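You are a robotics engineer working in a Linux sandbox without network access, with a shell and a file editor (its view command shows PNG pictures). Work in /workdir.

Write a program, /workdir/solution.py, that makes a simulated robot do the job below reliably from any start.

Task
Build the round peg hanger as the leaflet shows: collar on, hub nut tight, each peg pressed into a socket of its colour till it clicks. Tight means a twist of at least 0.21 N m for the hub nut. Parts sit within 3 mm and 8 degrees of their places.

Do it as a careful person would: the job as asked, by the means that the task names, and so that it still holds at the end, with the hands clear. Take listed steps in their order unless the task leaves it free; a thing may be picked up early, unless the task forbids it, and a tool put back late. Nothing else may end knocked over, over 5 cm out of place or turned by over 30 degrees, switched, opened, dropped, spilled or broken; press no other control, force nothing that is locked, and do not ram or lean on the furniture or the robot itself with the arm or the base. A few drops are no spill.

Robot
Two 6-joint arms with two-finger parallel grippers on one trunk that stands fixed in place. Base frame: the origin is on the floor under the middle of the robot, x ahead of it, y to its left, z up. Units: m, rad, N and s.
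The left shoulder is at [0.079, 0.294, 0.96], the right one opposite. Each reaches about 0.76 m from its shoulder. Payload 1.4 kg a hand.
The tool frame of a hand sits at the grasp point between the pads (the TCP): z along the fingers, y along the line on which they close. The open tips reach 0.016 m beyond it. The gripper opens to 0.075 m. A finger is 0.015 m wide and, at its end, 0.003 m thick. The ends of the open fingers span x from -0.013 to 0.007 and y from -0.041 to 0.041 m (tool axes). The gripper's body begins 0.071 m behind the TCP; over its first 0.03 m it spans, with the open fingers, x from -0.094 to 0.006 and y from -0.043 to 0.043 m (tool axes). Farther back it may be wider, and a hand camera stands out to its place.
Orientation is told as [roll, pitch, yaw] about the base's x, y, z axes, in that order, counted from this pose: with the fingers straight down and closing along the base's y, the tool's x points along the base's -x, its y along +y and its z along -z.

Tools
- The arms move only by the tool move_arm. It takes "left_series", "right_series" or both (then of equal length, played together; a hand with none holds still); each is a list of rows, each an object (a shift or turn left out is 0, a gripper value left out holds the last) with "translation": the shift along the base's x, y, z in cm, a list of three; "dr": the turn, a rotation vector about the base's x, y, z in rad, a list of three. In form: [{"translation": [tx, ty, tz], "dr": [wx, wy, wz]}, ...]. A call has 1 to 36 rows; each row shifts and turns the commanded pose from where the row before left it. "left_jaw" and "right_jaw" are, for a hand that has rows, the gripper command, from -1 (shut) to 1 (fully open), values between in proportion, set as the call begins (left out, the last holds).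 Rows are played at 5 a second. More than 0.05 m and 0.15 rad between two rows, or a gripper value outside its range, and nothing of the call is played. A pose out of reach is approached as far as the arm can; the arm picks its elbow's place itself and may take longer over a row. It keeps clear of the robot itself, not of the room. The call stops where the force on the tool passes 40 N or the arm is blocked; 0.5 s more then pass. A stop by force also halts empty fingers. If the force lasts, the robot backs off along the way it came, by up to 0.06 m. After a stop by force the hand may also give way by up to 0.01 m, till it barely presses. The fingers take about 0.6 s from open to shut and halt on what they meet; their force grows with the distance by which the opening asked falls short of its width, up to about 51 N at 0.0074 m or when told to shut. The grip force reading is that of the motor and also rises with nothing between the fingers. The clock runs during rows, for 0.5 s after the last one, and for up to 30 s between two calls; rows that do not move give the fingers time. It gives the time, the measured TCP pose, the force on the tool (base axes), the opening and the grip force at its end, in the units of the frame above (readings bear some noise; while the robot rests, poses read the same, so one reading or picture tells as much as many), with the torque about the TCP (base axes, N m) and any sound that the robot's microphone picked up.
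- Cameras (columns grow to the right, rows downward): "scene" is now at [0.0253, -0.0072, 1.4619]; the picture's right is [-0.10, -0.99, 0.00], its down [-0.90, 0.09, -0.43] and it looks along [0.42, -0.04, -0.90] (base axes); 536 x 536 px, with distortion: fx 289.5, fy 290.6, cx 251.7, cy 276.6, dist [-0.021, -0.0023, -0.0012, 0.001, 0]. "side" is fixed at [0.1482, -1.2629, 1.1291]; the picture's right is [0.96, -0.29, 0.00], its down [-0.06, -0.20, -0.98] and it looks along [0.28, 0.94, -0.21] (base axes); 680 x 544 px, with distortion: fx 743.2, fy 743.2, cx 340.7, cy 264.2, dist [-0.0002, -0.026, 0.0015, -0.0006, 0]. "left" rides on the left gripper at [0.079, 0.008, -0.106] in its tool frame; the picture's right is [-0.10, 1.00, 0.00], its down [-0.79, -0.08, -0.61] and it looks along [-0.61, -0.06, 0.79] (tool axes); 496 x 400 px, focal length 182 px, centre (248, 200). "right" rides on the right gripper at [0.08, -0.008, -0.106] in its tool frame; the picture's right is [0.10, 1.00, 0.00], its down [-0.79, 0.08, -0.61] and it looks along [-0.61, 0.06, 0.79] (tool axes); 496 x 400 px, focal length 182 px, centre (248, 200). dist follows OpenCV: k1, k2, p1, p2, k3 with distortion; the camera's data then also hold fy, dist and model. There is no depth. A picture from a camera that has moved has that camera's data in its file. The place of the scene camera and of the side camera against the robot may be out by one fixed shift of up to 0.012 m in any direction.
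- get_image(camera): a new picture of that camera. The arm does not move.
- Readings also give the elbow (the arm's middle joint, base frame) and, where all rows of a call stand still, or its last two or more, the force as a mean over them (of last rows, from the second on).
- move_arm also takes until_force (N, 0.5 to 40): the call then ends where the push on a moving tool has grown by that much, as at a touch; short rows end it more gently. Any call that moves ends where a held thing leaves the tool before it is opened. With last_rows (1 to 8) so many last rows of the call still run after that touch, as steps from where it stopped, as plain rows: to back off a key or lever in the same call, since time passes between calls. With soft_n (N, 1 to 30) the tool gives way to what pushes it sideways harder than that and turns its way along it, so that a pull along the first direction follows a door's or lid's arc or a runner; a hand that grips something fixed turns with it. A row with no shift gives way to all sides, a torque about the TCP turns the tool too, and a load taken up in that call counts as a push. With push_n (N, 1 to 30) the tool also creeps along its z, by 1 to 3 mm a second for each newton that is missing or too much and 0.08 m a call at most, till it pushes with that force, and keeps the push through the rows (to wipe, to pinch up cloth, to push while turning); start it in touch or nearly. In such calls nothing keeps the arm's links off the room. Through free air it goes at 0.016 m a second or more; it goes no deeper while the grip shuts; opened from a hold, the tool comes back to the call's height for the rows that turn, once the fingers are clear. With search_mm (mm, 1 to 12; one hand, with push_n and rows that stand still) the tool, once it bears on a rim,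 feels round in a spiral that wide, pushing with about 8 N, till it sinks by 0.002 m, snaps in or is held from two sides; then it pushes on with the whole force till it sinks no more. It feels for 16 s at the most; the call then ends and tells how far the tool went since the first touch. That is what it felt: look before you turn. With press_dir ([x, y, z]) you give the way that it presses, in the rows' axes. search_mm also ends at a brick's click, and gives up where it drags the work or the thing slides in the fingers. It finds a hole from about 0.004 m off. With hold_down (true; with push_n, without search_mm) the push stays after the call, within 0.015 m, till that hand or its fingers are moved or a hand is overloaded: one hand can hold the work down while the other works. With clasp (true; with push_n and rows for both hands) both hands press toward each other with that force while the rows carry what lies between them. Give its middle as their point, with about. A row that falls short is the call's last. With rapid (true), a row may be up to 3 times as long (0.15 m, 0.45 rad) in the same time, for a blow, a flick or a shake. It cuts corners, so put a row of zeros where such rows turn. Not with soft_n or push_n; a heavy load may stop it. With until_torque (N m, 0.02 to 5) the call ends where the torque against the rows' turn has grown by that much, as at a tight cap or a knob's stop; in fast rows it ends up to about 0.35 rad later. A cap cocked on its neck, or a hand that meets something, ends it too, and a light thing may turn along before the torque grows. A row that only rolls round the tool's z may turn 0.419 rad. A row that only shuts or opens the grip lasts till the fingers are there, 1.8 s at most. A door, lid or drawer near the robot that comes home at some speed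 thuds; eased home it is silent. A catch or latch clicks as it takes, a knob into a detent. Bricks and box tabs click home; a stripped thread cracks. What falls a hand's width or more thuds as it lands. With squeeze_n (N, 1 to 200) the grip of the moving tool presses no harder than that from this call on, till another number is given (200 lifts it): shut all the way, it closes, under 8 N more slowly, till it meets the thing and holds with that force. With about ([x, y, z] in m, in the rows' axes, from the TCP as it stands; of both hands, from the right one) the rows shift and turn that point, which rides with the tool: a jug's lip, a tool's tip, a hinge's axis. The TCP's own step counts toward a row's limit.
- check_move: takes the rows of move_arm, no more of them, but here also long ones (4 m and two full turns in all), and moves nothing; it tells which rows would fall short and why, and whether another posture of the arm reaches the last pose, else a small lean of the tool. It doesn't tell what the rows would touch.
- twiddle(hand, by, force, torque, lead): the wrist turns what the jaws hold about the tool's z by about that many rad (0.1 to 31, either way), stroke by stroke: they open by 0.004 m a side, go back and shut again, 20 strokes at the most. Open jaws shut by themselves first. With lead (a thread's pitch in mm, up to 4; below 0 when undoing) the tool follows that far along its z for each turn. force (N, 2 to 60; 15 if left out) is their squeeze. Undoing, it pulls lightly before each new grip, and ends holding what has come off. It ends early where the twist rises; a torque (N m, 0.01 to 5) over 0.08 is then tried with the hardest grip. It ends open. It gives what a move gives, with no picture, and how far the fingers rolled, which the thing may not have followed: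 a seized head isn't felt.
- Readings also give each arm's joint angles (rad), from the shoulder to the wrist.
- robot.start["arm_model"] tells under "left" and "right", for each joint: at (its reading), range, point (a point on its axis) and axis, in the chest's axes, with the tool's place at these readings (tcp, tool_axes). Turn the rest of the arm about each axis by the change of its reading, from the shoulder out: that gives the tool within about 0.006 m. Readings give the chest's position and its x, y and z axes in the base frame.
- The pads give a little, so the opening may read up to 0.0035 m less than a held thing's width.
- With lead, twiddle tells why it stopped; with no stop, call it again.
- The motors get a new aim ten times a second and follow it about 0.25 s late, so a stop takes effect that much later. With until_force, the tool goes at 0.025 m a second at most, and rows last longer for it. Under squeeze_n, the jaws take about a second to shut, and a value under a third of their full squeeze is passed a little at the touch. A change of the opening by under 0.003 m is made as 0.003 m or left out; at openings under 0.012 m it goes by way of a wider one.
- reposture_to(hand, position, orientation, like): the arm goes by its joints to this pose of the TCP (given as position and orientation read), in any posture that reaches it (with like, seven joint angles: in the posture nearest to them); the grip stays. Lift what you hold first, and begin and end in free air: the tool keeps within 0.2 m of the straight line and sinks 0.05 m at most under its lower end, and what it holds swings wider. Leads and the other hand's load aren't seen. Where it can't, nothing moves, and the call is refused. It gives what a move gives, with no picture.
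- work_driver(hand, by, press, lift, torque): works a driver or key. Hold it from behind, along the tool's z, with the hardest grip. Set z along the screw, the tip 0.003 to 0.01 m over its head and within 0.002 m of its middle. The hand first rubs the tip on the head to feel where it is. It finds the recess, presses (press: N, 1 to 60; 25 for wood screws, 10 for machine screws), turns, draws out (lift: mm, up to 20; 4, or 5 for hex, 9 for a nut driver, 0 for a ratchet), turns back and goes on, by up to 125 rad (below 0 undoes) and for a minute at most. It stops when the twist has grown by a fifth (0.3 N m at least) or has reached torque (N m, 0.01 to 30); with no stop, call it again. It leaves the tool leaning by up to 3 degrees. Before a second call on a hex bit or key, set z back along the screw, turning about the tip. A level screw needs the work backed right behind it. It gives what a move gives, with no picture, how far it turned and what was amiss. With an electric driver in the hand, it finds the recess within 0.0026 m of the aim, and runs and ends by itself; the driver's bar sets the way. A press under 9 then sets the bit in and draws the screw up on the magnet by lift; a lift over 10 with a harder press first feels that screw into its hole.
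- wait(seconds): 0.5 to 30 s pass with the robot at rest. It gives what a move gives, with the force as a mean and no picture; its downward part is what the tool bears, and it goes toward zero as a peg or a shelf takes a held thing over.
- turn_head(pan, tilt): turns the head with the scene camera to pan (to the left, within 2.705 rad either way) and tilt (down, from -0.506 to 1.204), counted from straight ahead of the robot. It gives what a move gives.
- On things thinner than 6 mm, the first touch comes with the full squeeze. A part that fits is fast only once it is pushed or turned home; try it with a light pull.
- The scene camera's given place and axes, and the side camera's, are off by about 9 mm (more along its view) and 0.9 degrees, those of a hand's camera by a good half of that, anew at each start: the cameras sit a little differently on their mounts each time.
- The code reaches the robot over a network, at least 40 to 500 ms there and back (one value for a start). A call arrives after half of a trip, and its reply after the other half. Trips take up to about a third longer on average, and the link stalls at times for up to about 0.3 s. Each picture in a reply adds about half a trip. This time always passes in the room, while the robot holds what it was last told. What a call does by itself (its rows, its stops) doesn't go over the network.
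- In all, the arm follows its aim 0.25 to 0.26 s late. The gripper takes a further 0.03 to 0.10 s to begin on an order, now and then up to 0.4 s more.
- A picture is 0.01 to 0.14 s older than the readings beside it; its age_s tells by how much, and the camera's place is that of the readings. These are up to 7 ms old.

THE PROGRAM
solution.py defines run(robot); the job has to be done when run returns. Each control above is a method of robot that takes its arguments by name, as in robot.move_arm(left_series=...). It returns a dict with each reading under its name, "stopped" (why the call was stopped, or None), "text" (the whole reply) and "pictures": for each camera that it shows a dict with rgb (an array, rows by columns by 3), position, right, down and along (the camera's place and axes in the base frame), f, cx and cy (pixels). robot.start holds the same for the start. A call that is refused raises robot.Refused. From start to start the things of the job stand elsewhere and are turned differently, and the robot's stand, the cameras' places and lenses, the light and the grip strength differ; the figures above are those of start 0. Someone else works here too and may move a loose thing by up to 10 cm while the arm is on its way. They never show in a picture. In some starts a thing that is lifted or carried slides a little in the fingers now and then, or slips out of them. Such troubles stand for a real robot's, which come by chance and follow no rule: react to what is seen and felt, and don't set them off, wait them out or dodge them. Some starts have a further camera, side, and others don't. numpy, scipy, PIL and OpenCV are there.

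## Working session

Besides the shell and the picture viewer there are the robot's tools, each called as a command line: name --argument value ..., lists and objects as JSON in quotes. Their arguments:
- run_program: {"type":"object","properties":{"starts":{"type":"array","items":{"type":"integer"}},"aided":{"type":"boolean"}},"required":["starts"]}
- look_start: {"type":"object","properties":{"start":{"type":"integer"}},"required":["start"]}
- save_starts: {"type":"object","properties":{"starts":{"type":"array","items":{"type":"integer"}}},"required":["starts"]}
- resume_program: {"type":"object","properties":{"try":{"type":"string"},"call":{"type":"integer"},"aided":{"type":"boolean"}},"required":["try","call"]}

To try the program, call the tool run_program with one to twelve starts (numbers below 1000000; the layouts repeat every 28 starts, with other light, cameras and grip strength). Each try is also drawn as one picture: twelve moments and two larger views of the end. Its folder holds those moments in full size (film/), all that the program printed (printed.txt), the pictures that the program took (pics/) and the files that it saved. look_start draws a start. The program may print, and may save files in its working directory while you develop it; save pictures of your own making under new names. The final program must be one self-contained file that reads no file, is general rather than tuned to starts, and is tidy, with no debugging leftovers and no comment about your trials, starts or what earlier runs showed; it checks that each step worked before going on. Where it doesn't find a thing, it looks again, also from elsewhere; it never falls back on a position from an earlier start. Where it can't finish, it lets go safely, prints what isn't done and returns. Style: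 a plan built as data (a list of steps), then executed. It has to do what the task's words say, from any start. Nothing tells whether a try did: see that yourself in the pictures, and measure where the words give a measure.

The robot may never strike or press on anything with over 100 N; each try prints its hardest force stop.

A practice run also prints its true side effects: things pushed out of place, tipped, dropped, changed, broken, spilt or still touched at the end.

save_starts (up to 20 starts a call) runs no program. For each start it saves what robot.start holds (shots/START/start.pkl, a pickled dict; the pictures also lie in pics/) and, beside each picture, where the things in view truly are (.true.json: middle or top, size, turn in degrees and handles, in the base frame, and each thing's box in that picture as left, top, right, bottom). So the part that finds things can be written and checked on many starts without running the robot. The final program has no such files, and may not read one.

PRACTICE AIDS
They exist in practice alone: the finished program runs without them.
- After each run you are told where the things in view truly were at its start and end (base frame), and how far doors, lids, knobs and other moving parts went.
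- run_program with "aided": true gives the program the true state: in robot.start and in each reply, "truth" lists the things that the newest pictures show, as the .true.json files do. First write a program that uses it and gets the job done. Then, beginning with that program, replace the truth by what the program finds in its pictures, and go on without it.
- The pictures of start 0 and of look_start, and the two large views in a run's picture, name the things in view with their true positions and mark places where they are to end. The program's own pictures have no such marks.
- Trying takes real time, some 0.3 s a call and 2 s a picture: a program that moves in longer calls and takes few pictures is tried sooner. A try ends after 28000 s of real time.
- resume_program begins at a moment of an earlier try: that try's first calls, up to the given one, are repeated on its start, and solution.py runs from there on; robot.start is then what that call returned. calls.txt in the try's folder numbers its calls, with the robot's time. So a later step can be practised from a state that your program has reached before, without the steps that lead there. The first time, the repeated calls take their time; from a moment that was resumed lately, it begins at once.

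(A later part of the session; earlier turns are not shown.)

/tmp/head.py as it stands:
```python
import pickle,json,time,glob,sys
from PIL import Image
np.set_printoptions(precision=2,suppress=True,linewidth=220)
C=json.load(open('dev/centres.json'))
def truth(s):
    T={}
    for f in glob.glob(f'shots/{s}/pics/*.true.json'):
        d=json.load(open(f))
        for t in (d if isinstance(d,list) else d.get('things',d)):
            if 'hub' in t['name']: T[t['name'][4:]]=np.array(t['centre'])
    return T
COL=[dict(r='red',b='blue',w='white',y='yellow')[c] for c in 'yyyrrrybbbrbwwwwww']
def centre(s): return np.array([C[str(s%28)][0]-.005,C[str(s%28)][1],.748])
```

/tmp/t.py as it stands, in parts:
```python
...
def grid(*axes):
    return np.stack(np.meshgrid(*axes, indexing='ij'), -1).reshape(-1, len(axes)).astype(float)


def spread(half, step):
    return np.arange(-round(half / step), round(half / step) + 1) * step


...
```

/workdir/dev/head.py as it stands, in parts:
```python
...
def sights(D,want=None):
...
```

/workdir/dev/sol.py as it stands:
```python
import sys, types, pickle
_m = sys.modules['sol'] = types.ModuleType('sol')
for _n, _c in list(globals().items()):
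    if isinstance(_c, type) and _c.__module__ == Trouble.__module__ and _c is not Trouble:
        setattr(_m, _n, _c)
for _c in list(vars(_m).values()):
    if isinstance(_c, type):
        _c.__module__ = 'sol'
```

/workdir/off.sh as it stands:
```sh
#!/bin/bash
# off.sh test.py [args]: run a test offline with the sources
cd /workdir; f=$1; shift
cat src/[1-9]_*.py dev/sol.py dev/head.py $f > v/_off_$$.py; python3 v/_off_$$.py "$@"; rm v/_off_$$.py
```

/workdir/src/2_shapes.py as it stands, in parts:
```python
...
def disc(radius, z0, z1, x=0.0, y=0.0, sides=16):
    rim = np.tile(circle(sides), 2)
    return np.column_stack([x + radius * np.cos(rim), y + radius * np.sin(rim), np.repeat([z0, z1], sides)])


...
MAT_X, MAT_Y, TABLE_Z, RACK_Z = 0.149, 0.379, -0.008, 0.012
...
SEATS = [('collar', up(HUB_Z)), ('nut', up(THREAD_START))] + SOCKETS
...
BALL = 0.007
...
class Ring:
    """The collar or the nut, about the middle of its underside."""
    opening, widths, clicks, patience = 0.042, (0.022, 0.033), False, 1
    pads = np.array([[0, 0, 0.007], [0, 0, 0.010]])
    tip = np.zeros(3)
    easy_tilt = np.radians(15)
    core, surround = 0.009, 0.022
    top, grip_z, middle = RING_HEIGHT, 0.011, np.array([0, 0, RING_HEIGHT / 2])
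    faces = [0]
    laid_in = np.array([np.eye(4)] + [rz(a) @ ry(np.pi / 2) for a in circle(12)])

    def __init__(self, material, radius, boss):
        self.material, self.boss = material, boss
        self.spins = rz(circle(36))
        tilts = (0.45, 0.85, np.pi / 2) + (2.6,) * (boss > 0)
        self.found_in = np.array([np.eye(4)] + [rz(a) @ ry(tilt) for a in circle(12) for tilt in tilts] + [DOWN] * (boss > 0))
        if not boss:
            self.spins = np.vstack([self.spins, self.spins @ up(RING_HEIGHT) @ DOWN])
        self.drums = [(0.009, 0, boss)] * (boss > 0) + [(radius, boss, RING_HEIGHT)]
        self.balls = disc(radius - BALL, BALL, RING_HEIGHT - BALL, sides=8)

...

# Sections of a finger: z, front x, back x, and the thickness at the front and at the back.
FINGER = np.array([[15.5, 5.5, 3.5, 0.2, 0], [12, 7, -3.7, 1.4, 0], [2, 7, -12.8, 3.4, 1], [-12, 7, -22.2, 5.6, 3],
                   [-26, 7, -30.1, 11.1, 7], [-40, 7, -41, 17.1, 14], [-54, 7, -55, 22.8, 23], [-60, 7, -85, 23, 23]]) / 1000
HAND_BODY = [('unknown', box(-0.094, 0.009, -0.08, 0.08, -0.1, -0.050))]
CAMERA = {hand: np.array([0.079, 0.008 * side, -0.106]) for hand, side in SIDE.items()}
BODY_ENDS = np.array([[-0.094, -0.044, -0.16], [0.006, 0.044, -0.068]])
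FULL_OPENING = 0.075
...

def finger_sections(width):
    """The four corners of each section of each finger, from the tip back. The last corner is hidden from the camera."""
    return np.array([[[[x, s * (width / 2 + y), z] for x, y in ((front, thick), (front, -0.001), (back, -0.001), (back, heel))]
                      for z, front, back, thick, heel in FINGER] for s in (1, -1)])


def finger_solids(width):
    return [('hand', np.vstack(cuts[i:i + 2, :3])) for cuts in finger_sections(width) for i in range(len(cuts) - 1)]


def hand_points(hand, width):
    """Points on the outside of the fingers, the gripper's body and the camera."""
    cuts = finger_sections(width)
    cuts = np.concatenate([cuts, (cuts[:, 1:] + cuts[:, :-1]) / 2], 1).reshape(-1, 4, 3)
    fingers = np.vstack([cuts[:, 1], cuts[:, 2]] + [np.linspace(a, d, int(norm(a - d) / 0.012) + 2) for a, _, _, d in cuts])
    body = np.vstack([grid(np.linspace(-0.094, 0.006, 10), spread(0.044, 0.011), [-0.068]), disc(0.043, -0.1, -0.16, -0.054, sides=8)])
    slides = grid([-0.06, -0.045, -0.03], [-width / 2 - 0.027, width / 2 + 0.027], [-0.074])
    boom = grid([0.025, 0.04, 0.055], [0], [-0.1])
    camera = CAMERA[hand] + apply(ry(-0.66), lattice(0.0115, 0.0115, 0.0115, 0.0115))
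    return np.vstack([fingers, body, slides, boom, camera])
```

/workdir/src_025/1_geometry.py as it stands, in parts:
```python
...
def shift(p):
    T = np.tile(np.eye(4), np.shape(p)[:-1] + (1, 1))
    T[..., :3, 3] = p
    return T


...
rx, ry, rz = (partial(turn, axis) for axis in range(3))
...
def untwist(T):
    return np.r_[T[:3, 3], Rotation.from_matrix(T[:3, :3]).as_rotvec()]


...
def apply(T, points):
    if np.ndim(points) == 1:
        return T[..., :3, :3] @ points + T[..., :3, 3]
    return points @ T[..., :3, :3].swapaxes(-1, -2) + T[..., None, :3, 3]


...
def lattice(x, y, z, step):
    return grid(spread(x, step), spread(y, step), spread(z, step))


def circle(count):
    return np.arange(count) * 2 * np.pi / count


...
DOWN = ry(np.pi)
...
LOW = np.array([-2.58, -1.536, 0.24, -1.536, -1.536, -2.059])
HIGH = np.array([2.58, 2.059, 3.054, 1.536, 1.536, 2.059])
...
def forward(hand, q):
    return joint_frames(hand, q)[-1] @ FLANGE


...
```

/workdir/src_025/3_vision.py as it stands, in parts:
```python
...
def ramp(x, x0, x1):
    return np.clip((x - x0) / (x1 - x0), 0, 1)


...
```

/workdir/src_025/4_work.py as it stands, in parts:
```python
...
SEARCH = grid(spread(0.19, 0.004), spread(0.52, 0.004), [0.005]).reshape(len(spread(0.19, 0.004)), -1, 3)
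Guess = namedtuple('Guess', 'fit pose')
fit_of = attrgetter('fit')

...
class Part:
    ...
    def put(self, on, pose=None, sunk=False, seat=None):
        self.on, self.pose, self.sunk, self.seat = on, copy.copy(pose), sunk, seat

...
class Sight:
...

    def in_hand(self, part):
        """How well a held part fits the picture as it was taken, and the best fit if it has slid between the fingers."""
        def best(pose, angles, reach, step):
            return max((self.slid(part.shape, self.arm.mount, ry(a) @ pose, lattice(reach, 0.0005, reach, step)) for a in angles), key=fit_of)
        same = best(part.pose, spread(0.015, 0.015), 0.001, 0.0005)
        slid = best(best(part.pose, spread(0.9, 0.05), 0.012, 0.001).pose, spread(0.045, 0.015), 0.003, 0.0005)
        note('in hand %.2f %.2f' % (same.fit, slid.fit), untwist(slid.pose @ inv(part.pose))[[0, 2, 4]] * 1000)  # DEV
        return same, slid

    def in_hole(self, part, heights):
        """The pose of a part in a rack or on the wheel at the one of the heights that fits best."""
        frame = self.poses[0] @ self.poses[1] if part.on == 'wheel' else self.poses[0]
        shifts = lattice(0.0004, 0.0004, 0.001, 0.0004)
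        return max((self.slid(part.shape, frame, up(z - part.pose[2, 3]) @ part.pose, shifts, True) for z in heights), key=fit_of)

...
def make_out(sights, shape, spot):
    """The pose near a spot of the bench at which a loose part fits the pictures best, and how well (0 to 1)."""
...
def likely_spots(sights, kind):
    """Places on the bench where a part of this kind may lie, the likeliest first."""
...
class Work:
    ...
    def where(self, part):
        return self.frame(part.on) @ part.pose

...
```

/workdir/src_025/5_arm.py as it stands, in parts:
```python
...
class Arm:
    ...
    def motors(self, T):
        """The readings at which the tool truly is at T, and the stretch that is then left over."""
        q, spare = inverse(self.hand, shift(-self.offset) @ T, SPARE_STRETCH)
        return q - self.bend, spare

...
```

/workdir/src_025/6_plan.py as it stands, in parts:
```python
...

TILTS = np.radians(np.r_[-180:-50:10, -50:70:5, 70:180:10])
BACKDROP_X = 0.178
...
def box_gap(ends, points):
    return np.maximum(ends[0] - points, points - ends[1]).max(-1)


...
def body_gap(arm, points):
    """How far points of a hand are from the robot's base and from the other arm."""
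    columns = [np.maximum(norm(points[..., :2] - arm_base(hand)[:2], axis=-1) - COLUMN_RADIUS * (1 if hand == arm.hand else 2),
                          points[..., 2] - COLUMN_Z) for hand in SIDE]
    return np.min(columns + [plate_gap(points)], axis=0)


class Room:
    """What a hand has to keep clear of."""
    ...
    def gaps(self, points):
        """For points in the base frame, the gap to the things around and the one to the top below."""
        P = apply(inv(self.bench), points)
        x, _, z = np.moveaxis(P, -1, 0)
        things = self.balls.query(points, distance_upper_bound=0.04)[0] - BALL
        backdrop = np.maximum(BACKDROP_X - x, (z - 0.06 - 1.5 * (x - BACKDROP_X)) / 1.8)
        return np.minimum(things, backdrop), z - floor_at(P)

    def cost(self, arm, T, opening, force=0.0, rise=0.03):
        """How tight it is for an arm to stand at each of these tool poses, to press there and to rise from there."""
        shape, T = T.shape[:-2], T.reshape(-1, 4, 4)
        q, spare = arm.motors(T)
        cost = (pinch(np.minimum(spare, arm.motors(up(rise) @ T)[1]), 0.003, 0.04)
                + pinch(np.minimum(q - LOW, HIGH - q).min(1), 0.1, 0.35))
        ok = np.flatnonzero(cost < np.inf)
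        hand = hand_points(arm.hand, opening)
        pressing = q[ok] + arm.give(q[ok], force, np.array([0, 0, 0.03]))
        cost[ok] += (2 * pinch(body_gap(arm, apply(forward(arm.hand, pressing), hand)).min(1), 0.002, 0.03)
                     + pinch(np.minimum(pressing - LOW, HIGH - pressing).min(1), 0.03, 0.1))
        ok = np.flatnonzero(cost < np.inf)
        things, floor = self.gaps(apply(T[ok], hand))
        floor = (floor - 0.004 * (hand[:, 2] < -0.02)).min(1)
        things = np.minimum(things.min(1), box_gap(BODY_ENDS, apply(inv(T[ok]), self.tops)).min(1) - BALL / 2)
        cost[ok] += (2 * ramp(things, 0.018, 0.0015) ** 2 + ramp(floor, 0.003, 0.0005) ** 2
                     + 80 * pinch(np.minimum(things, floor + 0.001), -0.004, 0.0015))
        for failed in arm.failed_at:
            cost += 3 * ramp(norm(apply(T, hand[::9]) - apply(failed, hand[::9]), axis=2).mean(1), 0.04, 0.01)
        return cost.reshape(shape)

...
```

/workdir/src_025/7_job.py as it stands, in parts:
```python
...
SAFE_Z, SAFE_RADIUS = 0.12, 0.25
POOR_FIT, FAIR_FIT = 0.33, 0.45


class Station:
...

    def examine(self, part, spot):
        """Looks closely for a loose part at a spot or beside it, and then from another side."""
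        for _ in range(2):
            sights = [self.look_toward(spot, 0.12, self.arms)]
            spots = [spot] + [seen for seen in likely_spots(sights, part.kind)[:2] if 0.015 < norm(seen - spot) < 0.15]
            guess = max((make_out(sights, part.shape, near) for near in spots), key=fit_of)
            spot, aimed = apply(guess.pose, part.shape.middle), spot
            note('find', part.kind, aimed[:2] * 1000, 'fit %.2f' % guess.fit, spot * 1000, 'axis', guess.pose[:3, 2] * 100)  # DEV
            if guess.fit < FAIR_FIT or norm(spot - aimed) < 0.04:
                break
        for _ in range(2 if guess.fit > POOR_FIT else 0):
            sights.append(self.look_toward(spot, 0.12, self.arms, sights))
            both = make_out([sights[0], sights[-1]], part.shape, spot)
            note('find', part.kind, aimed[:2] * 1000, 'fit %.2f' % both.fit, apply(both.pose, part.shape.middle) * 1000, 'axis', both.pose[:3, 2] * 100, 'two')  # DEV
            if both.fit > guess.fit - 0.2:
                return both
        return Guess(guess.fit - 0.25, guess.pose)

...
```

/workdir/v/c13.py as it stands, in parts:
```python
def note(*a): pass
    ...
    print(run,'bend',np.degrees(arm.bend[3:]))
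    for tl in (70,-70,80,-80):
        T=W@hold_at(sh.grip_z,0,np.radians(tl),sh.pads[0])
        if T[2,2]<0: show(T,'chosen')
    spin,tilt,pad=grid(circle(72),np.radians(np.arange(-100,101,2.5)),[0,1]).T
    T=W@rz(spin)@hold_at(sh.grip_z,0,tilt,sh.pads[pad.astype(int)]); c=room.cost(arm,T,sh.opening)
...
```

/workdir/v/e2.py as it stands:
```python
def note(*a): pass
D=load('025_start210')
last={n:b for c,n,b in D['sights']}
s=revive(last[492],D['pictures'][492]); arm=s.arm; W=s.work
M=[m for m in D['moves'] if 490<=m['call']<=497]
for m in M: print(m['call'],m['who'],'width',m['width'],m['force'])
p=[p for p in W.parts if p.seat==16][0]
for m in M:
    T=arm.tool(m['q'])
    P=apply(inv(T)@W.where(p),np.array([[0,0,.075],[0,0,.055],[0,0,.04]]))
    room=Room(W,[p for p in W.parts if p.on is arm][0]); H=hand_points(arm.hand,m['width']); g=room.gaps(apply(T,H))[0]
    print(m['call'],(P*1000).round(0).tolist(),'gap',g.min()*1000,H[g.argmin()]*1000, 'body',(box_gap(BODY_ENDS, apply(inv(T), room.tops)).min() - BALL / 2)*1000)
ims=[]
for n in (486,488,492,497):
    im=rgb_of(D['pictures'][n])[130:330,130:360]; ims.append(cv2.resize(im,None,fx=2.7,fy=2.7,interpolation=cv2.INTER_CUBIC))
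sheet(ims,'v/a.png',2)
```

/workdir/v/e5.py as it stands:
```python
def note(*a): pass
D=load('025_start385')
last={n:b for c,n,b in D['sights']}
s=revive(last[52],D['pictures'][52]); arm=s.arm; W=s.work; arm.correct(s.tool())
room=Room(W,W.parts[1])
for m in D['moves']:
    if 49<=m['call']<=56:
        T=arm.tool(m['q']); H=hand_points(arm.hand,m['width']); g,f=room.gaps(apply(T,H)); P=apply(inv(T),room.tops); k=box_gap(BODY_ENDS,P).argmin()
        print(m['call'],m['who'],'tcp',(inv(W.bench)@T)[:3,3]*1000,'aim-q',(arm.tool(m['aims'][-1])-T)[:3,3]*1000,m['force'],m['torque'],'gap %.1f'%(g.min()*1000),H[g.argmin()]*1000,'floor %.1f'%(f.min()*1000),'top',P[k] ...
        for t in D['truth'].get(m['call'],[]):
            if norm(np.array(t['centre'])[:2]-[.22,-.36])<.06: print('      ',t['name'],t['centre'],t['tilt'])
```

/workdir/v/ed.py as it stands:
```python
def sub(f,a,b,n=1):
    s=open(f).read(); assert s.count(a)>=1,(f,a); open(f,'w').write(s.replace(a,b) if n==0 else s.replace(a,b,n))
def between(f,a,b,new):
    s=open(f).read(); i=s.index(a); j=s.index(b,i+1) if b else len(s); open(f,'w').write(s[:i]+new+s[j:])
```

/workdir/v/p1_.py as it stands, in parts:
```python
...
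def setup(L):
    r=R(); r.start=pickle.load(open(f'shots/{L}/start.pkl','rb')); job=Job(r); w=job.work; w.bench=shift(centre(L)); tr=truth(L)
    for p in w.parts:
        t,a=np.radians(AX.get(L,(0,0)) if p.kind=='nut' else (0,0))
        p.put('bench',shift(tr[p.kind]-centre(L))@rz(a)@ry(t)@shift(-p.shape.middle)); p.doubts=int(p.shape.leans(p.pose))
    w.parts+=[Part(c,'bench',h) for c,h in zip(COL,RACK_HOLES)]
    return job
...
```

View /workdir/v/a.png

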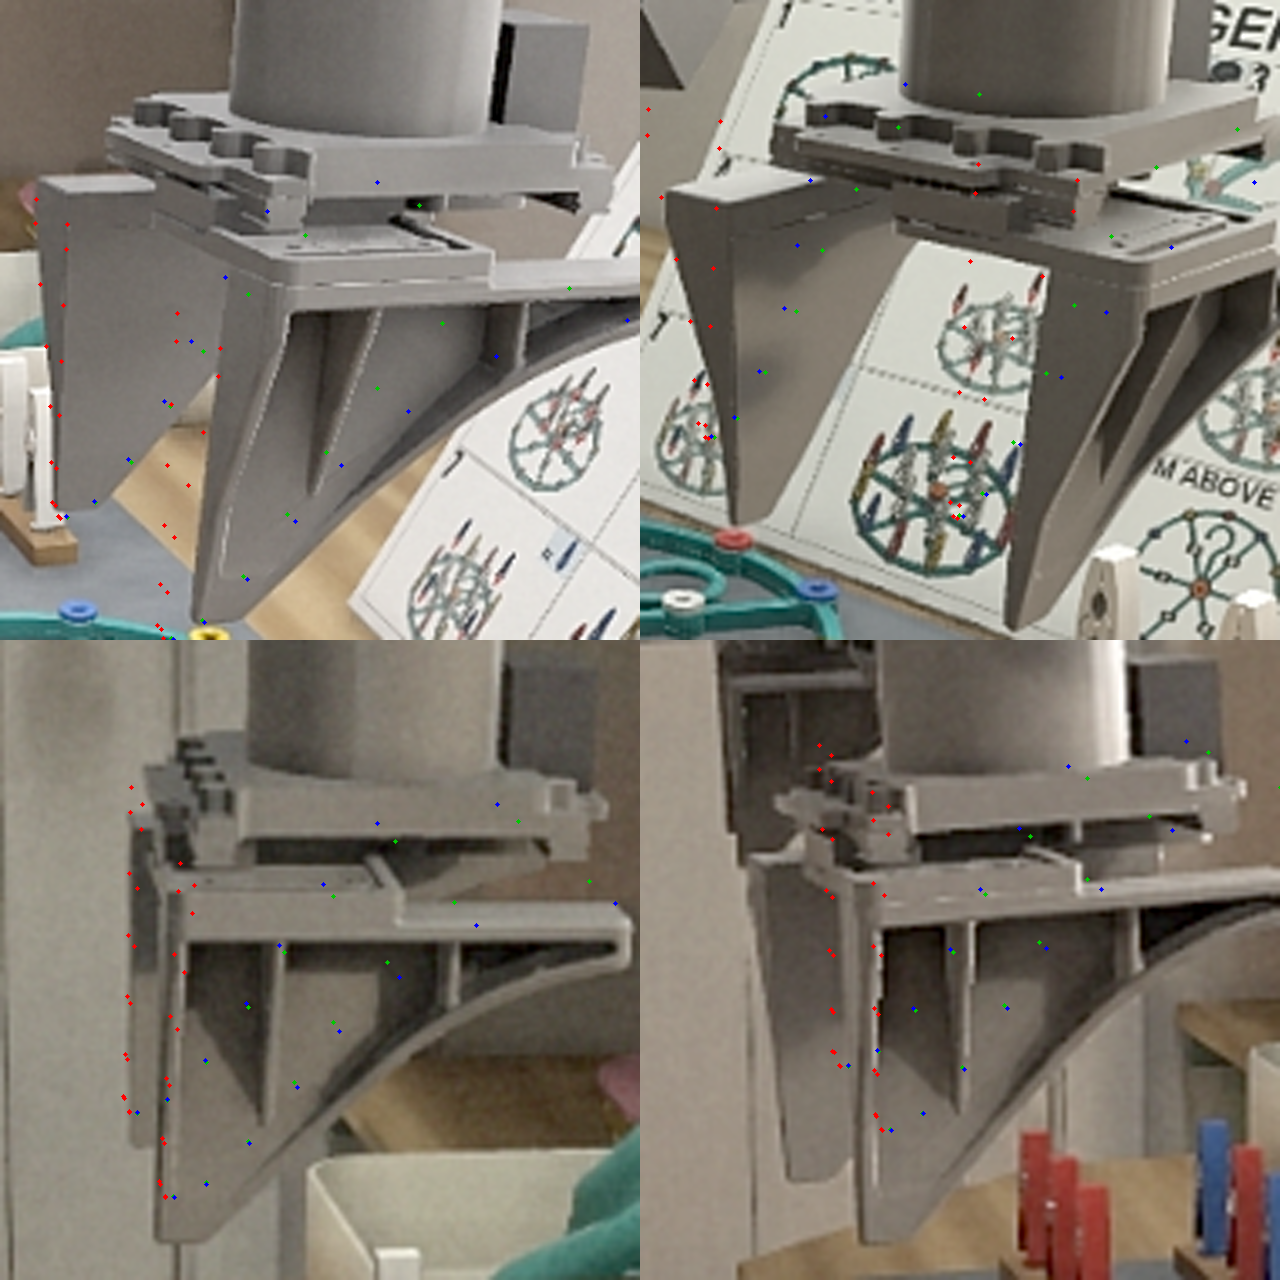

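```bash
cd /workdir && cat > v/x.py <<'E'
exec(open('v/ed.py').read())
between('src/2_shapes.py','# Sections of a finger','HAND_BODY =','''# Sections of a finger as its camera sees it: z, front x, back x, thickness. And along its back edge: z, x, thickness.
FINGER = np.array([[15.5, 5.5, 3.5, 0.2], [12, 7, -3.7, 1.4], [2, 7, -12.8, 3.4], [-12, 7, -22.2, 5.6],
                   [-26, 7, -30.1, 11.1], [-40, 7, -41, 17.1], [-54, 7, -55, 22.8], [-60, 7, -85, 23]]) / 1000
FINGER_BACK = np.array([[15.5, -3.4, 0], [12, -7, 0.5], [2, -17, 2], [-12, -30, 5],
                        [-26, -42, 9], [-40, -59, 16], [-50, -94, 23], [-60, -94, 23]]) / 1000
''')
between('src/2_shapes.py','def finger_sections','    boom = ','''def finger_sections(width):
    """Triangles across each finger, from the tip back."""
    return np.array([[[[x, s * (width / 2 + y), z] for x, y in ((front, thick), (front, -0.001), (back, -0.001))]
                      for z, front, back, thick in FINGER] for s in (1, -1)])


def finger_solids(width):
    return [('hand', np.vstack(cuts[i:i + 2])) for cuts in finger_sections(width) for i in range(len(cuts) - 1)]


def hand_points(hand, width):
    """Points on the outside of the fingers, the gripper's body and the camera."""
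    backs = [[[[x, s * (width / 2 + y), z] for y in (0, thick)] for z, x, thick in FINGER_BACK] for s in (1, -1)]
    cuts = np.concatenate([finger_sections(width)[:, :, :2], backs], 2)
    cuts = np.concatenate([cuts, (cuts[:, 1:] + cuts[:, :-1]) / 2], 1).reshape(-1, 4, 3)
    fingers = np.vstack([cuts[:, 1], cuts[:, 2]] + [np.linspace(a, d, int(norm(a - d) / 0.016) + 2) for a, _, _, d in cuts])
    heels = grid([-0.094, -0.085, -0.068], np.outer([-1, 1], width / 2 + np.array([0, 0.012, 0.023])).ravel(), [-0.048])
    body = np.vstack([grid(np.linspace(-0.094, 0.006, 10), spread(0.044, 0.011), [-0.068]), disc(0.043, -0.1, -0.16, -0.054, sides=8)])
''')
sub('src/2_shapes.py','[fingers, body, slides, boom, camera]','[fingers, heels, body, boom, camera]')
E
python3 v/x.py; echo "print(len(hand_points('left',.04)))" > v/t.py; ./off.sh v/t.py; ./off.sh v/e2.py | tail -4; ./off.sh v/e5.py | grep -v "^  " | cut -c1-190;  ./off.sh v/p2_.py > v/p2_new.txt & cd /workdir && ./off.sh v/p1_.py > v/p1_new.txt; wait; cat v/p2_new.txt; cat v/p1_new.txt; ./off.sh v/c13.py
```

```text
354
491 [[-55.0, 34.0, -45.0], [-64.0, 34.0, -27.0], [-71.0, 33.0, -14.0]] gap 1.7256697693846932 [-62.58  26.02 -45.33] body 20.176140609033723
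494 [[-54.0, 34.0, -53.0], [-62.0, 34.0, -35.0], [-69.0, 34.0, -21.0]] gap -0.16446908977808816 [-50.71 -29.36 -51.71] body 15.68702519897425
495 [[-53.0, 34.0, -52.0], [-62.0, 34.0, -34.0], [-68.0, 34.0, -21.0]] gap -4.075481372724213 [-59.  -32.8 -40. ] body 16.501821107284268
496 [[-63.0, 34.0, -29.0], [-72.0, 34.0, -11.0], [-79.0, 34.0, 2.0]] gap 8.774350894053086 [-50.5 -29.7 -33. ] body 20.77267310466319
49 glide tcp [-162.87 -190.63  154.27] aim-q [-3.36  1.74  0.8 ] [2.8, -0.5, -0.6] [0.0, -0.06, 0.07] gap 253.5 [-94.   43.7 -48. ] floor 139.3 top [-185.16  -36.52   34.09] nut [-62.79  47.
51 glide tcp [-162.14 -187.41   36.24] aim-q [-2.97  0.66 -2.65] [0.7, -1.8, 1.9] [-0.03, 0.15, 0.04] gap 7.7 [-94.   43.7 -48. ] floor 20.3 top [-63.79 -65.7  -36.75] nut [-15.13  -1.57  31
53 glide tcp [-157.71 -192.02   31.09] aim-q [  1.33  -7.97 -19.59] [-1.9, 6.3, 24.5] [1.89, -2.5, 0.52] gap 3.6 [-94.   43.5 -48. ] floor 14.1 top [-54.57 -63.78 -44.53] nut [-9.89  0.33 26
54 glide tcp [-162.19 -192.77   31.59] aim-q [ -2.56 -10.56 -22.85] [-2.6, 5.7, 31.5] [2.38, -3.22, 0.73] gap 5.9 [-94.   43.5 -50. ] floor 12.2 top [-56.77 -64.55 -48.17] nut [-14.99  -0.44
55 let_go tcp [-158.81 -191.39   34.45] aim-q [-3.37 -1.42 -2.86] [2.9, 1.2, 5.5] [0.61, -0.57, -0.08] gap 4.6 [-94.   43.7 -48. ] floor 15.6 top [-54.83 -63.72 -44.2 ] nut [-13.08   0.09  2
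56 let_go tcp [-158.75 -191.35   34.45] aim-q [-0.06 -0.04  0.01] [-0.2, 2.4, 2.8] [0.29, -0.43, -0.03] gap 4.6 [-94.   43.7 -48. ] floor 15.6 top [-54.77 -63.74 -44.16] nut [-13.01   0.07  
0 0.54 -0.1 yR-45:5 bR-45:4 bL-40:3
1 0.39 -0.1 
2 0.49 0.0 yL-65f:3 bR-30:2
3 0.39 0.0 
4 0.54 0.0 rL-55:6 yR-70:9>yL-45:5 bR-45:5
5 0.39 -0.15 
8 0.39 -0.05 
12 0.44 -0.1 
13 0.44 -0.15 
14 0.34 -0.05 rL20f:5 yR5f:2 bL5f:2
15 0.49 -0.1 yR-45:5
19 0.44 0.0 
20 0.49 0.05 yL-45:5 bR-45:4
21 0.34 -0.15 rR5:2 yR-0:2 bR10f:2
26 0.49 -0.05 rR-70:2 yL-65f:4
0 [ 0.54 -0.1 ] cR-25:2 nR-55:1  0.6
1 [ 0.39 -0.1 ] cR-0:2 nR-0:0  1.2
2 [0.49 0.  ] cL-25:2 nR-20:1  0.8
3 [0.39 0.  ] cL-45:3 nR-20:3>nL-0:1  5.3
4 [0.54 0.  ] cL-30:2 nR-30:1  0.6
5 [ 0.39 -0.15] cR10:2 nR-0:0  0.8
6 [0.49 0.  ] cL-20:2 nR-20:1  0.7
7 [0.39 0.  ] cL-0:2 nR-90:7>nL40:2  5.6
8 [ 0.39 -0.05] cL-0:2 nR-20:1  1.0
9 [0.49 0.  ] cL20:3 nR50:5  0.3
10 [0.39 0.  ] cL5:2 nR-0:1  0.8
11 [0.49 0.  ] cL-20:2 nR-20:1  0.7
12 [ 0.44 -0.1 ] cR-0:2 nR5:0  1.0
13 [ 0.44 -0.15] cR-0:2 nR-0:0  0.9
14 [ 0.34 -0.05] cL20:2 nR-15:3>nL-0:1  5.4
15 [ 0.49 -0.1 ] cR-15:2 nR-0:0  0.8
16 [ 0.39 -0.1 ] cR15:2 nR-0:0  1.1
17 [ 0.49 -0.1 ] cL-35:4 nR-0:1  0.4
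18 [ 0.39 -0.1 ] cL-15:2 nR-0:1  1.1
19 [0.44 0.  ] cL-0:2 nR-0:1  0.9
20 [0.49 0.05] cL-0:2 nR-0:3>nR-25:1  3.4
21 [ 0.34 -0.15] cR20:2 nR70:32>nR45:2  2.8
22 [ 0.39 -0.05] cL-0:2 nR10:1  1.0
23 [ 0.54 -0.1 ] cR-40:3 nR10:1  0.4
24 [0.49 0.  ] cL-45:4 nR-20:1  0.3
25 [ 0.39 -0.15] cR-0:2 nR-15:6>nR-0:0  4.0
26 [ 0.49 -0.05] cR-20:2 nR10:1  0.7
27 [ 0.39 -0.1 ] cR5:2 nR15:1  0.9
025_start385 bend [-3.12 -0.99 -1.13]
   chosen z [-0.15 -0.45 -0.88] top [-62.87 -63.83 -51.25] box 19.8 things 6.8 floor -3.1 body -14.8
   chosen z [-0.32 -0.47 -0.82] top [-51.8  -63.83 -61.29] box 19.8 things 1.1 floor -5.9 body 6.8
   fine 8.9 pad 1 tilt -78 z [-0.3  -0.39 -0.87] top [-55.87 -56.94 -61.11] box 12.9 things 2.2 floor -0.8 body 4.6
   fine 15.2 pad 1 tilt -80 z [-0.34 -0.4  -0.85] top [-52.72 -56.94 -63.48] box 12.9 things 1.8 floor -1.6 body 10.6
   grid inf z [-0.84 -0.01  0.54] top [  49.92 -112.12  -32.16] box 68.1 things 8.6 floor -158.7 body 27.8
025_start413 bend [-2.26 -1.37 -1.44]
   chosen z [-0.35 -0.38 -0.86] top [-52.06 -55.74 -68.  ] box 11.7 things -0.5 floor -3.4 body 10.7
   chosen z [-0.5  -0.39 -0.77] top [-38.25 -55.74 -75.9 ] box 11.7 things -4.9 floor -16.9 body 15.2
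   fine 5.4 pad 1 tilt -68 z [-0.31 -0.38 -0.87] top [-55.28 -55.74 -62.65] box 11.7 things 1.1 floor -0.1 body 5.9
   fine 8.9 pad 1 tilt -70 z [-0.35 -0.38 -0.86] top [-52.06 -55.74 -65.  ] box 11.7 things 0.5 floor -0.9 body 11.5
   grid 8.9 z [-0.35 -0.38 -0.86] top [-52.06 -55.74 -65.  ] box 11.7 things 0.5 floor -0.9 body 11.5
024_start273 bend [-1.79 -1.37 -1.9 ]
   chosen z [-0.34 -0.34 -0.88] top [-54.46 -52.53 -69.74] box 8.5 things -3.8 floor -3.4 body 7.9
   chosen z [-0.49 -0.35 -0.8 ] top [-40.31 -52.53 -78.03] box 8.5 things -6.3 floor -13.2 body 15.0
   fine 28.4 pad 1 tilt -70 z [-0.32 -0.41 -0.85] top [-52.78 -60.24 -62.11] box 16.2 things 4.7 floor -2.5 body 5.7
   fine 35.8 pad 1 tilt -70 z [-0.34 -0.34 -0.88] top [-54.46 -52.53 -66.74] box 8.5 things -2.0 floor -0.8 body 8.6
   grid 35.8 z [-0.34 -0.34 -0.88] top [-54.46 -52.53 -66.74] box 8.5 things -2.0 floor -0.8 body 8.6
024_start357 bend [-2.53 -1.4  -2.19]
   chosen z [-0.33 -0.44 -0.83] top [-54.03 -58.59 -64.14] box 14.6 things 1.2 floor -4.9 body 8.2
   chosen z [-0.49 -0.45 -0.75] top [-40.85 -58.59 -72.44] box 14.6 things -3.7 floor -19.3 body 14.0
   fine 16.7 pad 1 tilt -68 z [-0.29 -0.44 -0.85] top [-57.08 -58.59 -58.71] box 14.6 things 3.0 floor -1.7 body 6.6
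   fine 22.4 pad 1 tilt -60 z [-0.2  -0.06 -0.98] top [-73.94 -17.04 -65.2 ] box 2.8 things -1.1 floor 5.4 body 2.8
   grid 41.5 z [-0.33 -0.44 -0.83] top [-54.03 -58.59 -61.14] box 14.6 things 2.6 floor -2.4 body 10.4
```

```bash
cd /workdir && cat > v/c14.py <<'E'
exec(open('v/p1_.py').read().split('def sim')[0])
job=setup(21); w=job.work; w.parts[0].put('wheel',SEATS[0][1],True,0); nut=w.parts[1]; room=Room(w,nut); W=w.where(nut); c=apply(W,np.array([0,0,.0105])); ax=W[:3,2]
arm=job.arms[1]; arm.bend[3:]=np.radians([-2.4,-1.2,-1.5])*float(sys.argv[1])
yaw,pitch,roll=grid(circle(72),np.radians(np.arange(-60,61,4)),np.radians(np.arange(-48,49,4))).T
R=rz(yaw)@ry(pitch)@rx(roll)@DOWN; skew=np.degrees(np.arcsin(np.abs(R[:,:3,1]@ax)))
out=[]
for op,pad in ((.042,[0,0,.007]),(.042,[0,0,.010]),(.036,[0,0,.010]),(.042,[.003,0,.012]),(.028,[0,0,.02])):
    T=shift(c)@R@shift(-np.array(pad)); q,spare=arm.motors(T); ok=np.flatnonzero((spare>.01)&(np.minimum(q-LOW,HIGH-q).min(1)>.1)); h=hand_points('right',op)
    body=np.concatenate([body_gap(arm,apply(forward('right',q[k]),h)).min(1) for k in np.array_split(ok,20)]); ok,body=ok[body>0],body[body>0]
    th,fl=room.gaps(apply(T[ok],h)); th=np.minimum(th.min(1),box_gap(BODY_ENDS,apply(inv(T[ok]),room.tops)).min(1)-BALL/2)
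    tips=fl[:,h[:,2]>-.02].min(1); heel=fl[:,h[:,2]<=-.02].min(1)
    sc=np.min([body,th,tips*3+.003,heel],0); print('opening',op,pad)
    for lo,hi in ((0,5),(5,12),(12,20),(20,30),(30,45),(60,75),(75,90)):
        m=np.flatnonzero((skew[ok]>=lo)&(skew[ok]<hi))
        if len(m):
            k=m[sc[m].argmax()]; i=ok[k]; print('  skew %2.0f ypr %4.0f %3.0f %3.0f: body %.1f things %.1f tips %.1f heel %.1f'%(skew[i],*np.degrees([yaw[i],pitch[i],roll[i]]),*(1000*np.array([body[k],th[k],tips[k],heel[k]]))))
E
./off.sh v/c14.py 1
```

```text
opening 0.042 [0, 0, 0.007]
  skew  3 ypr   10  20 -12: body 1.9 things -3.1 tips -0.0 heel 15.5
  skew  8 ypr   15  28 -12: body 3.2 things 1.7 tips 0.5 heel 1.0
  skew 12 ypr   20  28  -8: body 1.6 things 3.5 tips -0.1 heel 4.2
  skew 22 ypr   30  32   0: body 0.3 things 4.2 tips -2.8 heel 2.5
  skew 30 ypr   40  36   8: body 1.0 things 2.7 tips -5.2 heel -10.5
  skew 60 ypr   80  36  32: body 0.1 things 1.9 tips -11.2 heel -30.7
  skew 76 ypr  260  32 -40: body 0.5 things -26.1 tips -13.1 heel -32.4
opening 0.042 [0, 0, 0.01]
  skew  2 ypr   10  24 -16: body 3.8 things 2.3 tips -0.0 heel 7.3
  skew  8 ypr   15  28 -12: body 2.5 things 1.6 tips 0.7 heel 3.6
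  skew 17 ypr   25  32  -4: body 2.4 things 3.0 tips 1.0 heel 2.3
  skew 22 ypr   30  32   0: body 1.4 things 4.4 tips -0.8 heel 5.0
  skew 30 ypr   40  36   8: body 1.2 things 2.9 tips -3.1 heel -8.1
  skew 62 ypr   80  32  36: body 1.5 things 1.9 tips -10.4 heel -26.3
  skew 75 ypr   95  28  40: body 0.8 things 3.7 tips -11.6 heel -24.2
opening 0.036 [0, 0, 0.01]
  skew  2 ypr   10  24 -16: body 3.3 things 3.9 tips 0.7 heel 8.0
  skew  8 ypr   15  28 -12: body 3.6 things 3.3 tips 0.9 heel 4.1
  skew 17 ypr   25  32  -4: body 3.1 things 2.9 tips 0.8 heel 2.5
  skew 22 ypr   30  32   0: body 1.6 things 5.2 tips -0.3 heel 5.0
  skew 31 ypr   40  32   8: body 0.9 things 7.7 tips -2.9 heel -0.3
  skew 62 ypr   80  32  28: body 0.5 things -3.2 tips -7.4 heel -17.0
  skew 77 ypr  265  20 -32: body 0.1 things -12.0 tips -8.8 heel -0.7
opening 0.042 [0.003, 0, 0.012]
  skew  2 ypr   10  24 -16: body 5.4 things 2.2 tips 0.5 heel 7.8
  skew  7 ypr   15  24 -12: body 3.4 things 2.9 tips 2.1 heel 11.5
  skew 17 ypr   25  28  -4: body 2.8 things 4.3 tips 0.9 heel 10.3
  skew 22 ypr   30  28   0: body 0.9 things 6.0 tips -0.4 heel 13.1
  skew 33 ypr   45  36   4: body 0.5 things 0.7 tips -2.1 heel -5.4
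  skew 60 ypr   65  16  32: body 0.5 things -7.9 tips -9.6 heel 5.4
  skew 83 ypr   80 -20  40: body 0.1 things -18.1 tips -10.5 heel 12.3
opening 0.028 [0, 0, 0.02]
  skew  1 ypr    5  28 -20: body 7.4 things 8.5 tips 6.2 heel 6.8
  skew  7 ypr    0  24 -24: body 7.3 things 8.0 tips 6.0 heel 10.4
  skew 19 ypr  350  20 -36: body 6.8 things 7.1 tips 3.0 heel 4.8
  skew 22 ypr   30  32   0: body 5.1 things 6.2 tips 7.7 heel 13.5
  skew 35 ypr   45  32  12: body 3.5 things 4.5 tips 5.1 heel 5.7
  skew 71 ypr   80  16  32: body 4.2 things 5.9 tips 1.3 heel 16.3
  skew 84 ypr   90   0  36: body 6.0 things 6.3 tips 1.0 heel 28.1
```

```bash
cd /workdir && cat > v/x.py <<'E'
exec(open('v/ed.py').read())
sub('src/2_shapes.py',"pads = np.array([[0, 0, 0.007], [0, 0, 0.010]])","pads = np.array([[0, 0, 0.007], [0, 0, 0.010], [0.002, 0, 0.012]])")
sub('src/2_shapes.py',"self.spins = rz(circle(36))","self.spins = rz(circle(72 if boss else 36))")
sub('src/6_plan.py',"np.r_[-180:-50:10, -50:70:5, 70:180:10]","np.r_[-180:-80:10, -80:80:5, 80:180:10]")
sub('src/6_plan.py',"floor - 0.004 * (hand","floor - 0.002 * (hand")
sub('src/6_plan.py',"""        hand = hand_points(arm.hand, opening)
        pressing""","""        hand = hand_points(arm.hand, opening)
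        cost[ok] += np.where((T[ok, 2, :3] @ hand.T).min(1) + T[ok, 2, 3] < self.bench[2, 3] + 2 * TABLE_Z, np.inf, 0)
        ok = np.flatnonzero(cost < np.inf)
        pressing""")
sub('src/6_plan.py',"cost += 3 * ramp(norm(apply(T, hand[::9]) - apply(failed, hand[::9]), axis=2).mean(1), 0.04, 0.01)","cost[ok] += 5 * ramp(norm(apply(T[ok], hand[::9]) - apply(failed, hand[::9]), axis=2).mean(1), 0.04, 0) ** 2")
sub('v/c13.py',"pad=grid(circle(72),np.radians(np.arange(-100,101,2.5)),[0,1]).T","pad=grid(circle(72),np.radians(np.arange(-100,101,2.5)),[0,1,2]).T")
sub('v/c13.py',"for tl in (70,-70,80,-80):","for tl in ():")
E
python3 v/x.py; ./off.sh v/p1_.py > v/p1_new.txt & cd /workdir && ./off.sh v/c13.py; wait; cat v/p1_new.txt
```

```text
025_start385 bend [-3.12 -0.99 -1.13]
   fine 5.4 pad 2 tilt -65 z [-0.13  0.1  -0.99] top [-75.35  -8.55 -61.24] box 6.8 things 0.7 floor 6.9 body 5.0
   fine 8.9 pad 1 tilt -78 z [-0.3  -0.39 -0.87] top [-55.87 -56.94 -61.11] box 12.9 things 2.2 floor -0.8 body 4.6
   grid 5.4 z [-0.13  0.1  -0.99] top [-75.35  -8.55 -61.24] box 6.8 things 0.7 floor 6.9 body 5.0
025_start413 bend [-2.26 -1.37 -1.44]
   fine 3.8 pad 2 tilt -68 z [-0.31 -0.38 -0.87] top [-53.28 -55.74 -60.65] box 11.7 things 2.2 floor 0.9 body 8.0
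   fine 3.8 pad 2 tilt -65 z [-0.27 -0.37 -0.89] top [-56.4  -55.74 -58.17] box 11.7 things 3.0 floor 1.8 body 2.6
   grid 3.8 z [-0.27 -0.37 -0.89] top [-56.4  -55.74 -58.17] box 11.7 things 3.0 floor 1.8 body 2.6
024_start273 bend [-1.79 -1.37 -1.9 ]
   fine 8.3 pad 2 tilt -68 z [-0.28 -0.41 -0.87] top [-53.87 -60.24 -57.74] box 16.2 things 5.1 floor -0.8 body 2.3
   fine 15.5 pad 2 tilt -70 z [-0.32 -0.41 -0.85] top [-50.78 -60.24 -60.11] box 16.2 things 4.9 floor -1.6 body 7.9
   grid 15.5 z [-0.32 -0.41 -0.85] top [-50.78 -60.24 -60.11] box 16.2 things 4.9 floor -1.6 body 7.9
024_start357 bend [-2.53 -1.4  -2.19]
   fine 4.1 pad 2 tilt -58 z [-0.15  0.01 -0.99] top [-75.74  -8.08 -60.83] box 7.2 things 1.3 floor 4.9 body 2.0
   fine 4.3 pad 2 tilt -65 z [-0.25 -0.43 -0.87] top [-58.02 -58.59 -54.16] box 14.6 things 5.3 floor 0.2 body 3.1
   grid 4.3 z [-0.25 -0.43 -0.87] top [-58.02 -58.59 -54.16] box 14.6 things 5.3 floor 0.2 body 3.1
0 [ 0.54 -0.1 ] cR-25:2 nR-55:1  1.1
1 [ 0.39 -0.1 ] cR-0:2 nR-0:0  2.1
2 [0.49 0.  ] cL-25:2 nR-20:1  1.4
3 [0.39 0.  ] cL-45:3 nR-15:3>nL-0:1  12.5
4 [0.54 0.  ] cL-30:2 nR-30:1  1.0
5 [ 0.39 -0.15] cR10:2 nR-0:0  1.6
6 [0.49 0.  ] cL-20:2 nR-20:1  1.4
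7 [0.39 0.  ] cL-0:2 nR-90:6>nL35:2  14.3
8 [ 0.39 -0.05] cL-0:2 nR-20:1  1.7
9 [0.49 0.  ] cL20:3 nR50:5  0.5
10 [0.39 0.  ] cL5:2 nR-0:1  1.4
11 [0.49 0.  ] cL-20:2 nR-20:1  1.3
12 [ 0.44 -0.1 ] cR-0:2 nR-0:0  1.7
13 [ 0.44 -0.15] cR-0:2 nR-0:0  1.6
14 [ 0.34 -0.05] cL20:2 nR-15:3>nL-0:1  11.7
15 [ 0.49 -0.1 ] cR-15:2 nR-0:0  1.5
16 [ 0.39 -0.1 ] cR15:2 nR-0:0  2.0
17 [ 0.49 -0.1 ] cL-35:4 nR-0:1  0.8
18 [ 0.39 -0.1 ] cL-15:2 nR-0:1  2.0
19 [0.44 0.  ] cL-0:2 nR-0:1  1.7
20 [0.49 0.05] cL-0:2 nR-0:3>nR-25:1  6.8
21 [ 0.34 -0.15] cR20:2 nR70:23>nR45:2  5.9
22 [ 0.39 -0.05] cL-0:2 nR10:1  1.9
23 [ 0.54 -0.1 ] cR-40:3 nR10:1  0.8
24 [0.49 0.  ] cL-45:4 nR-20:1  0.6
25 [ 0.39 -0.15] cR-0:2 nR-15:6>nR-0:0  8.5
26 [ 0.49 -0.05] cR-20:2 nR5:0  1.2
27 [ 0.39 -0.1 ] cR5:2 nR15:1  1.6
```

```bash
cd /workdir && cat > v/x.py <<'E'
exec(open('v/ed.py').read())
sub('src/2_shapes.py',"spread(0.044, 0.011), [-0.068])","spread(0.044, 0.011), [-0.061])")
sub('src/2_shapes.py',"[0.006, 0.044, -0.068]","[0.006, 0.044, -0.061]")
sub('src/7_job.py','''    def examine(self, part, spot):
        """Looks closely for a loose part at a spot or beside it, and then from another side."""
''','''    def examine(self, part, spot):
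        """Looks closely for a loose part at a spot or beside it, and then from another side."""
        def seen(sights, near):
            fit, pose = make_out(sights, part.shape, near)
            gap = Room(self.work, part).gaps(apply(self.work.bench @ pose, part.shape.balls))[0].min()
            return Guess(fit * ramp(gap, -0.006, -0.001), pose)
''')
sub('src/7_job.py',"spots = [spot] + [seen for seen in likely_spots(sights, part.kind)[:2] if 0.015 < norm(seen - spot) < 0.15]","spots = [spot] + [other for other in likely_spots(sights, part.kind)[:2] if 0.015 < norm(other - spot) < 0.15]")
sub('src/7_job.py',"max((make_out(sights, part.shape, near) for near in spots)","max((seen(sights, near) for near in spots)")
sub('src/7_job.py',"both = make_out([sights[0], sights[-1]], part.shape, spot)","both = seen([sights[0], sights[-1]], spot)")
between('src/4_work.py','    def in_hand(self, part):','    def in_hole','''    def in_hand(self, part):
        """The pose of a held part if it sits as it was taken, but for a shift toward one finger, and if it has slid between them.

        The picture tells little along its line of sight, so a long slide has to fit the better.
        """
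        def best(pose, angles, *shifts):
            return max((self.slid(part.shape, self.arm.mount, ry(a) @ pose, lattice(*shifts)) for a in angles), key=fit_of)
        near = best(part.pose, spread(0.075, 0.025), 0, 0.003, 0, 0.00025)
        aside = shift((near.pose - part.pose)[:3, 3] * [0, near.fit > POOR_FIT + 0.05, 0]) @ part.pose
        fit, slid = best(best(aside, spread(0.9, 0.05), 0.012, 0, 0.012, 0.001).pose, spread(0.045, 0.015), 0.003, 0.0005, 0.003, 0.0005)
        note('in hand %.2f %.2f' % (near.fit, fit), untwist(slid @ inv(part.pose))[[0, 2, 4]] * 1000, 'aside %.1f' % ((aside - part.pose)[1, 3] * 1000))  # DEV
        return Guess(near.fit, aside), Guess(fit - 12 * norm((slid @ inv(aside))[:3, 3]), slid)

''')
sub('src/7_job.py',"POOR_FIT, FAIR_FIT = 0.33, 0.45\n","")
sub('src/4_work.py',"Guess = namedtuple('Guess', 'fit pose')\n","POOR_FIT, FAIR_FIT = 0.33, 0.45\nGuess = namedtuple('Guess', 'fit pose')\n")
E
python3 v/x.py; ./off.sh v/p1_.py > v/p1_new.txt & cd /workdir && ./off.sh v/c13.py; ./off.sh v/p2_.py; wait; grep -E "^(21|7|9|14|25) " v/p1_new.txt; grep -h "in hand" runs/025*/notes.txt runs/022*/notes.txt | sed 's/[][]//g' | awk '{d=$6-$5; s=sqrt($7*$7+$8*$8); if (d>.15) print $0, s, d-.012*s}' | sort -k11 -n | tail -12
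```

```text
025_start385 bend [-3.12 -0.99 -1.13]
   fine 8.9 pad 1 tilt -78 z [-0.3  -0.39 -0.87] top [-55.87 -56.94 -61.11] box 12.9 things 2.2 floor -0.8 body 4.6
   fine 15.2 pad 1 tilt -80 z [-0.34 -0.4  -0.85] top [-52.72 -56.94 -63.48] box 12.9 things 1.8 floor -1.6 body 10.6
   grid 15.2 z [-0.34 -0.4  -0.85] top [-52.72 -56.94 -63.48] box 12.9 things 1.8 floor -1.6 body 10.6
025_start413 bend [-2.26 -1.37 -1.44]
   fine 3.8 pad 2 tilt -68 z [-0.31 -0.38 -0.87] top [-53.28 -55.74 -60.65] box 11.7 things 2.2 floor 0.9 body 8.0
   fine 3.8 pad 2 tilt -65 z [-0.27 -0.37 -0.89] top [-56.4  -55.74 -58.17] box 11.7 things 3.0 floor 1.8 body 2.6
   grid 3.8 z [-0.27 -0.37 -0.89] top [-56.4  -55.74 -58.17] box 11.7 things 3.0 floor 1.8 body 2.6
024_start273 bend [-1.79 -1.37 -1.9 ]
   fine 8.3 pad 2 tilt -68 z [-0.28 -0.41 -0.87] top [-53.87 -60.24 -57.74] box 16.2 things 5.1 floor -0.8 body 2.3
   fine 15.5 pad 2 tilt -70 z [-0.32 -0.41 -0.85] top [-50.78 -60.24 -60.11] box 16.2 things 4.9 floor -1.6 body 7.9
   grid 15.5 z [-0.32 -0.41 -0.85] top [-50.78 -60.24 -60.11] box 16.2 things 4.9 floor -1.6 body 7.9
024_start357 bend [-2.53 -1.4  -2.19]
   fine 4.3 pad 2 tilt -65 z [-0.25 -0.43 -0.87] top [-58.02 -58.59 -54.16] box 14.6 things 5.3 floor 0.2 body 3.1
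   fine 7.2 pad 2 tilt -68 z [-0.29 -0.44 -0.85] top [-55.08 -58.59 -56.71] box 14.6 things 4.8 floor -0.7 body 8.9
   grid 4.3 z [-0.25 -0.43 -0.87] top [-58.02 -58.59 -54.16] box 14.6 things 5.3 floor 0.2 body 3.1
0 0.54 -0.1 yR-45:5 bR-45:4 bL-40:3
1 0.39 -0.1 
2 0.49 0.0 yL-65f:4 bR-30:2
3 0.39 0.0 
4 0.54 0.0 rL-55:6 yR-70:9>yL-45:5 bR-45:5
5 0.39 -0.15 
8 0.39 -0.05 
12 0.44 -0.1 
13 0.44 -0.15 
14 0.34 -0.05 rL20f:5 yR5f:2 bL5f:2
15 0.49 -0.1 yR-45:5
19 0.44 0.0 
20 0.49 0.05 yL-45:5 bR-45:4
21 0.34 -0.15 rR5:2 yR-0:2 bR10f:2
26 0.49 -0.05 yL-65f:4
7 [0.39 0.  ] cL-0:2 nR-90:6>nL35:2  13.8
9 [0.49 0.  ] cL20:3 nR50:5  0.4
14 [ 0.34 -0.05] cL20:2 nR-20:3>nL-0:1  11.5
21 [ 0.34 -0.15] cR20:2 nR70:23>nR45:2  5.5
25 [ 0.39 -0.15] cR-0:2 nR-15:6>nR-0:0  8.8
726   917 in hand 0.52 0.67 -13.1  13.9 180.  19.1003 -0.0792031
601   765 in hand 0.49 0.64 -8.   9.8 45.  12.6507 -0.0018083
 84   185 in hand 0.52 0.71    6.4  -11.1 -335.  12.8129 0.0362454
555   872 in hand 0.54 0.78 -10.8  11.6  65.  15.8493 0.0498085
590   924 in hand 0.48 0.69 -11.4   2.7 265.  11.7154 0.0694155
481   743 in hand 0.19 0.42  -9.9   5.2 330.  11.1826 0.0958091
 29    67 in hand 0.50 0.66  -2.5   3.  100.  3.90512 0.113139
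679   853 in hand 0.38 0.54   2.5  -2.  235.  3.20156 0.121581
```

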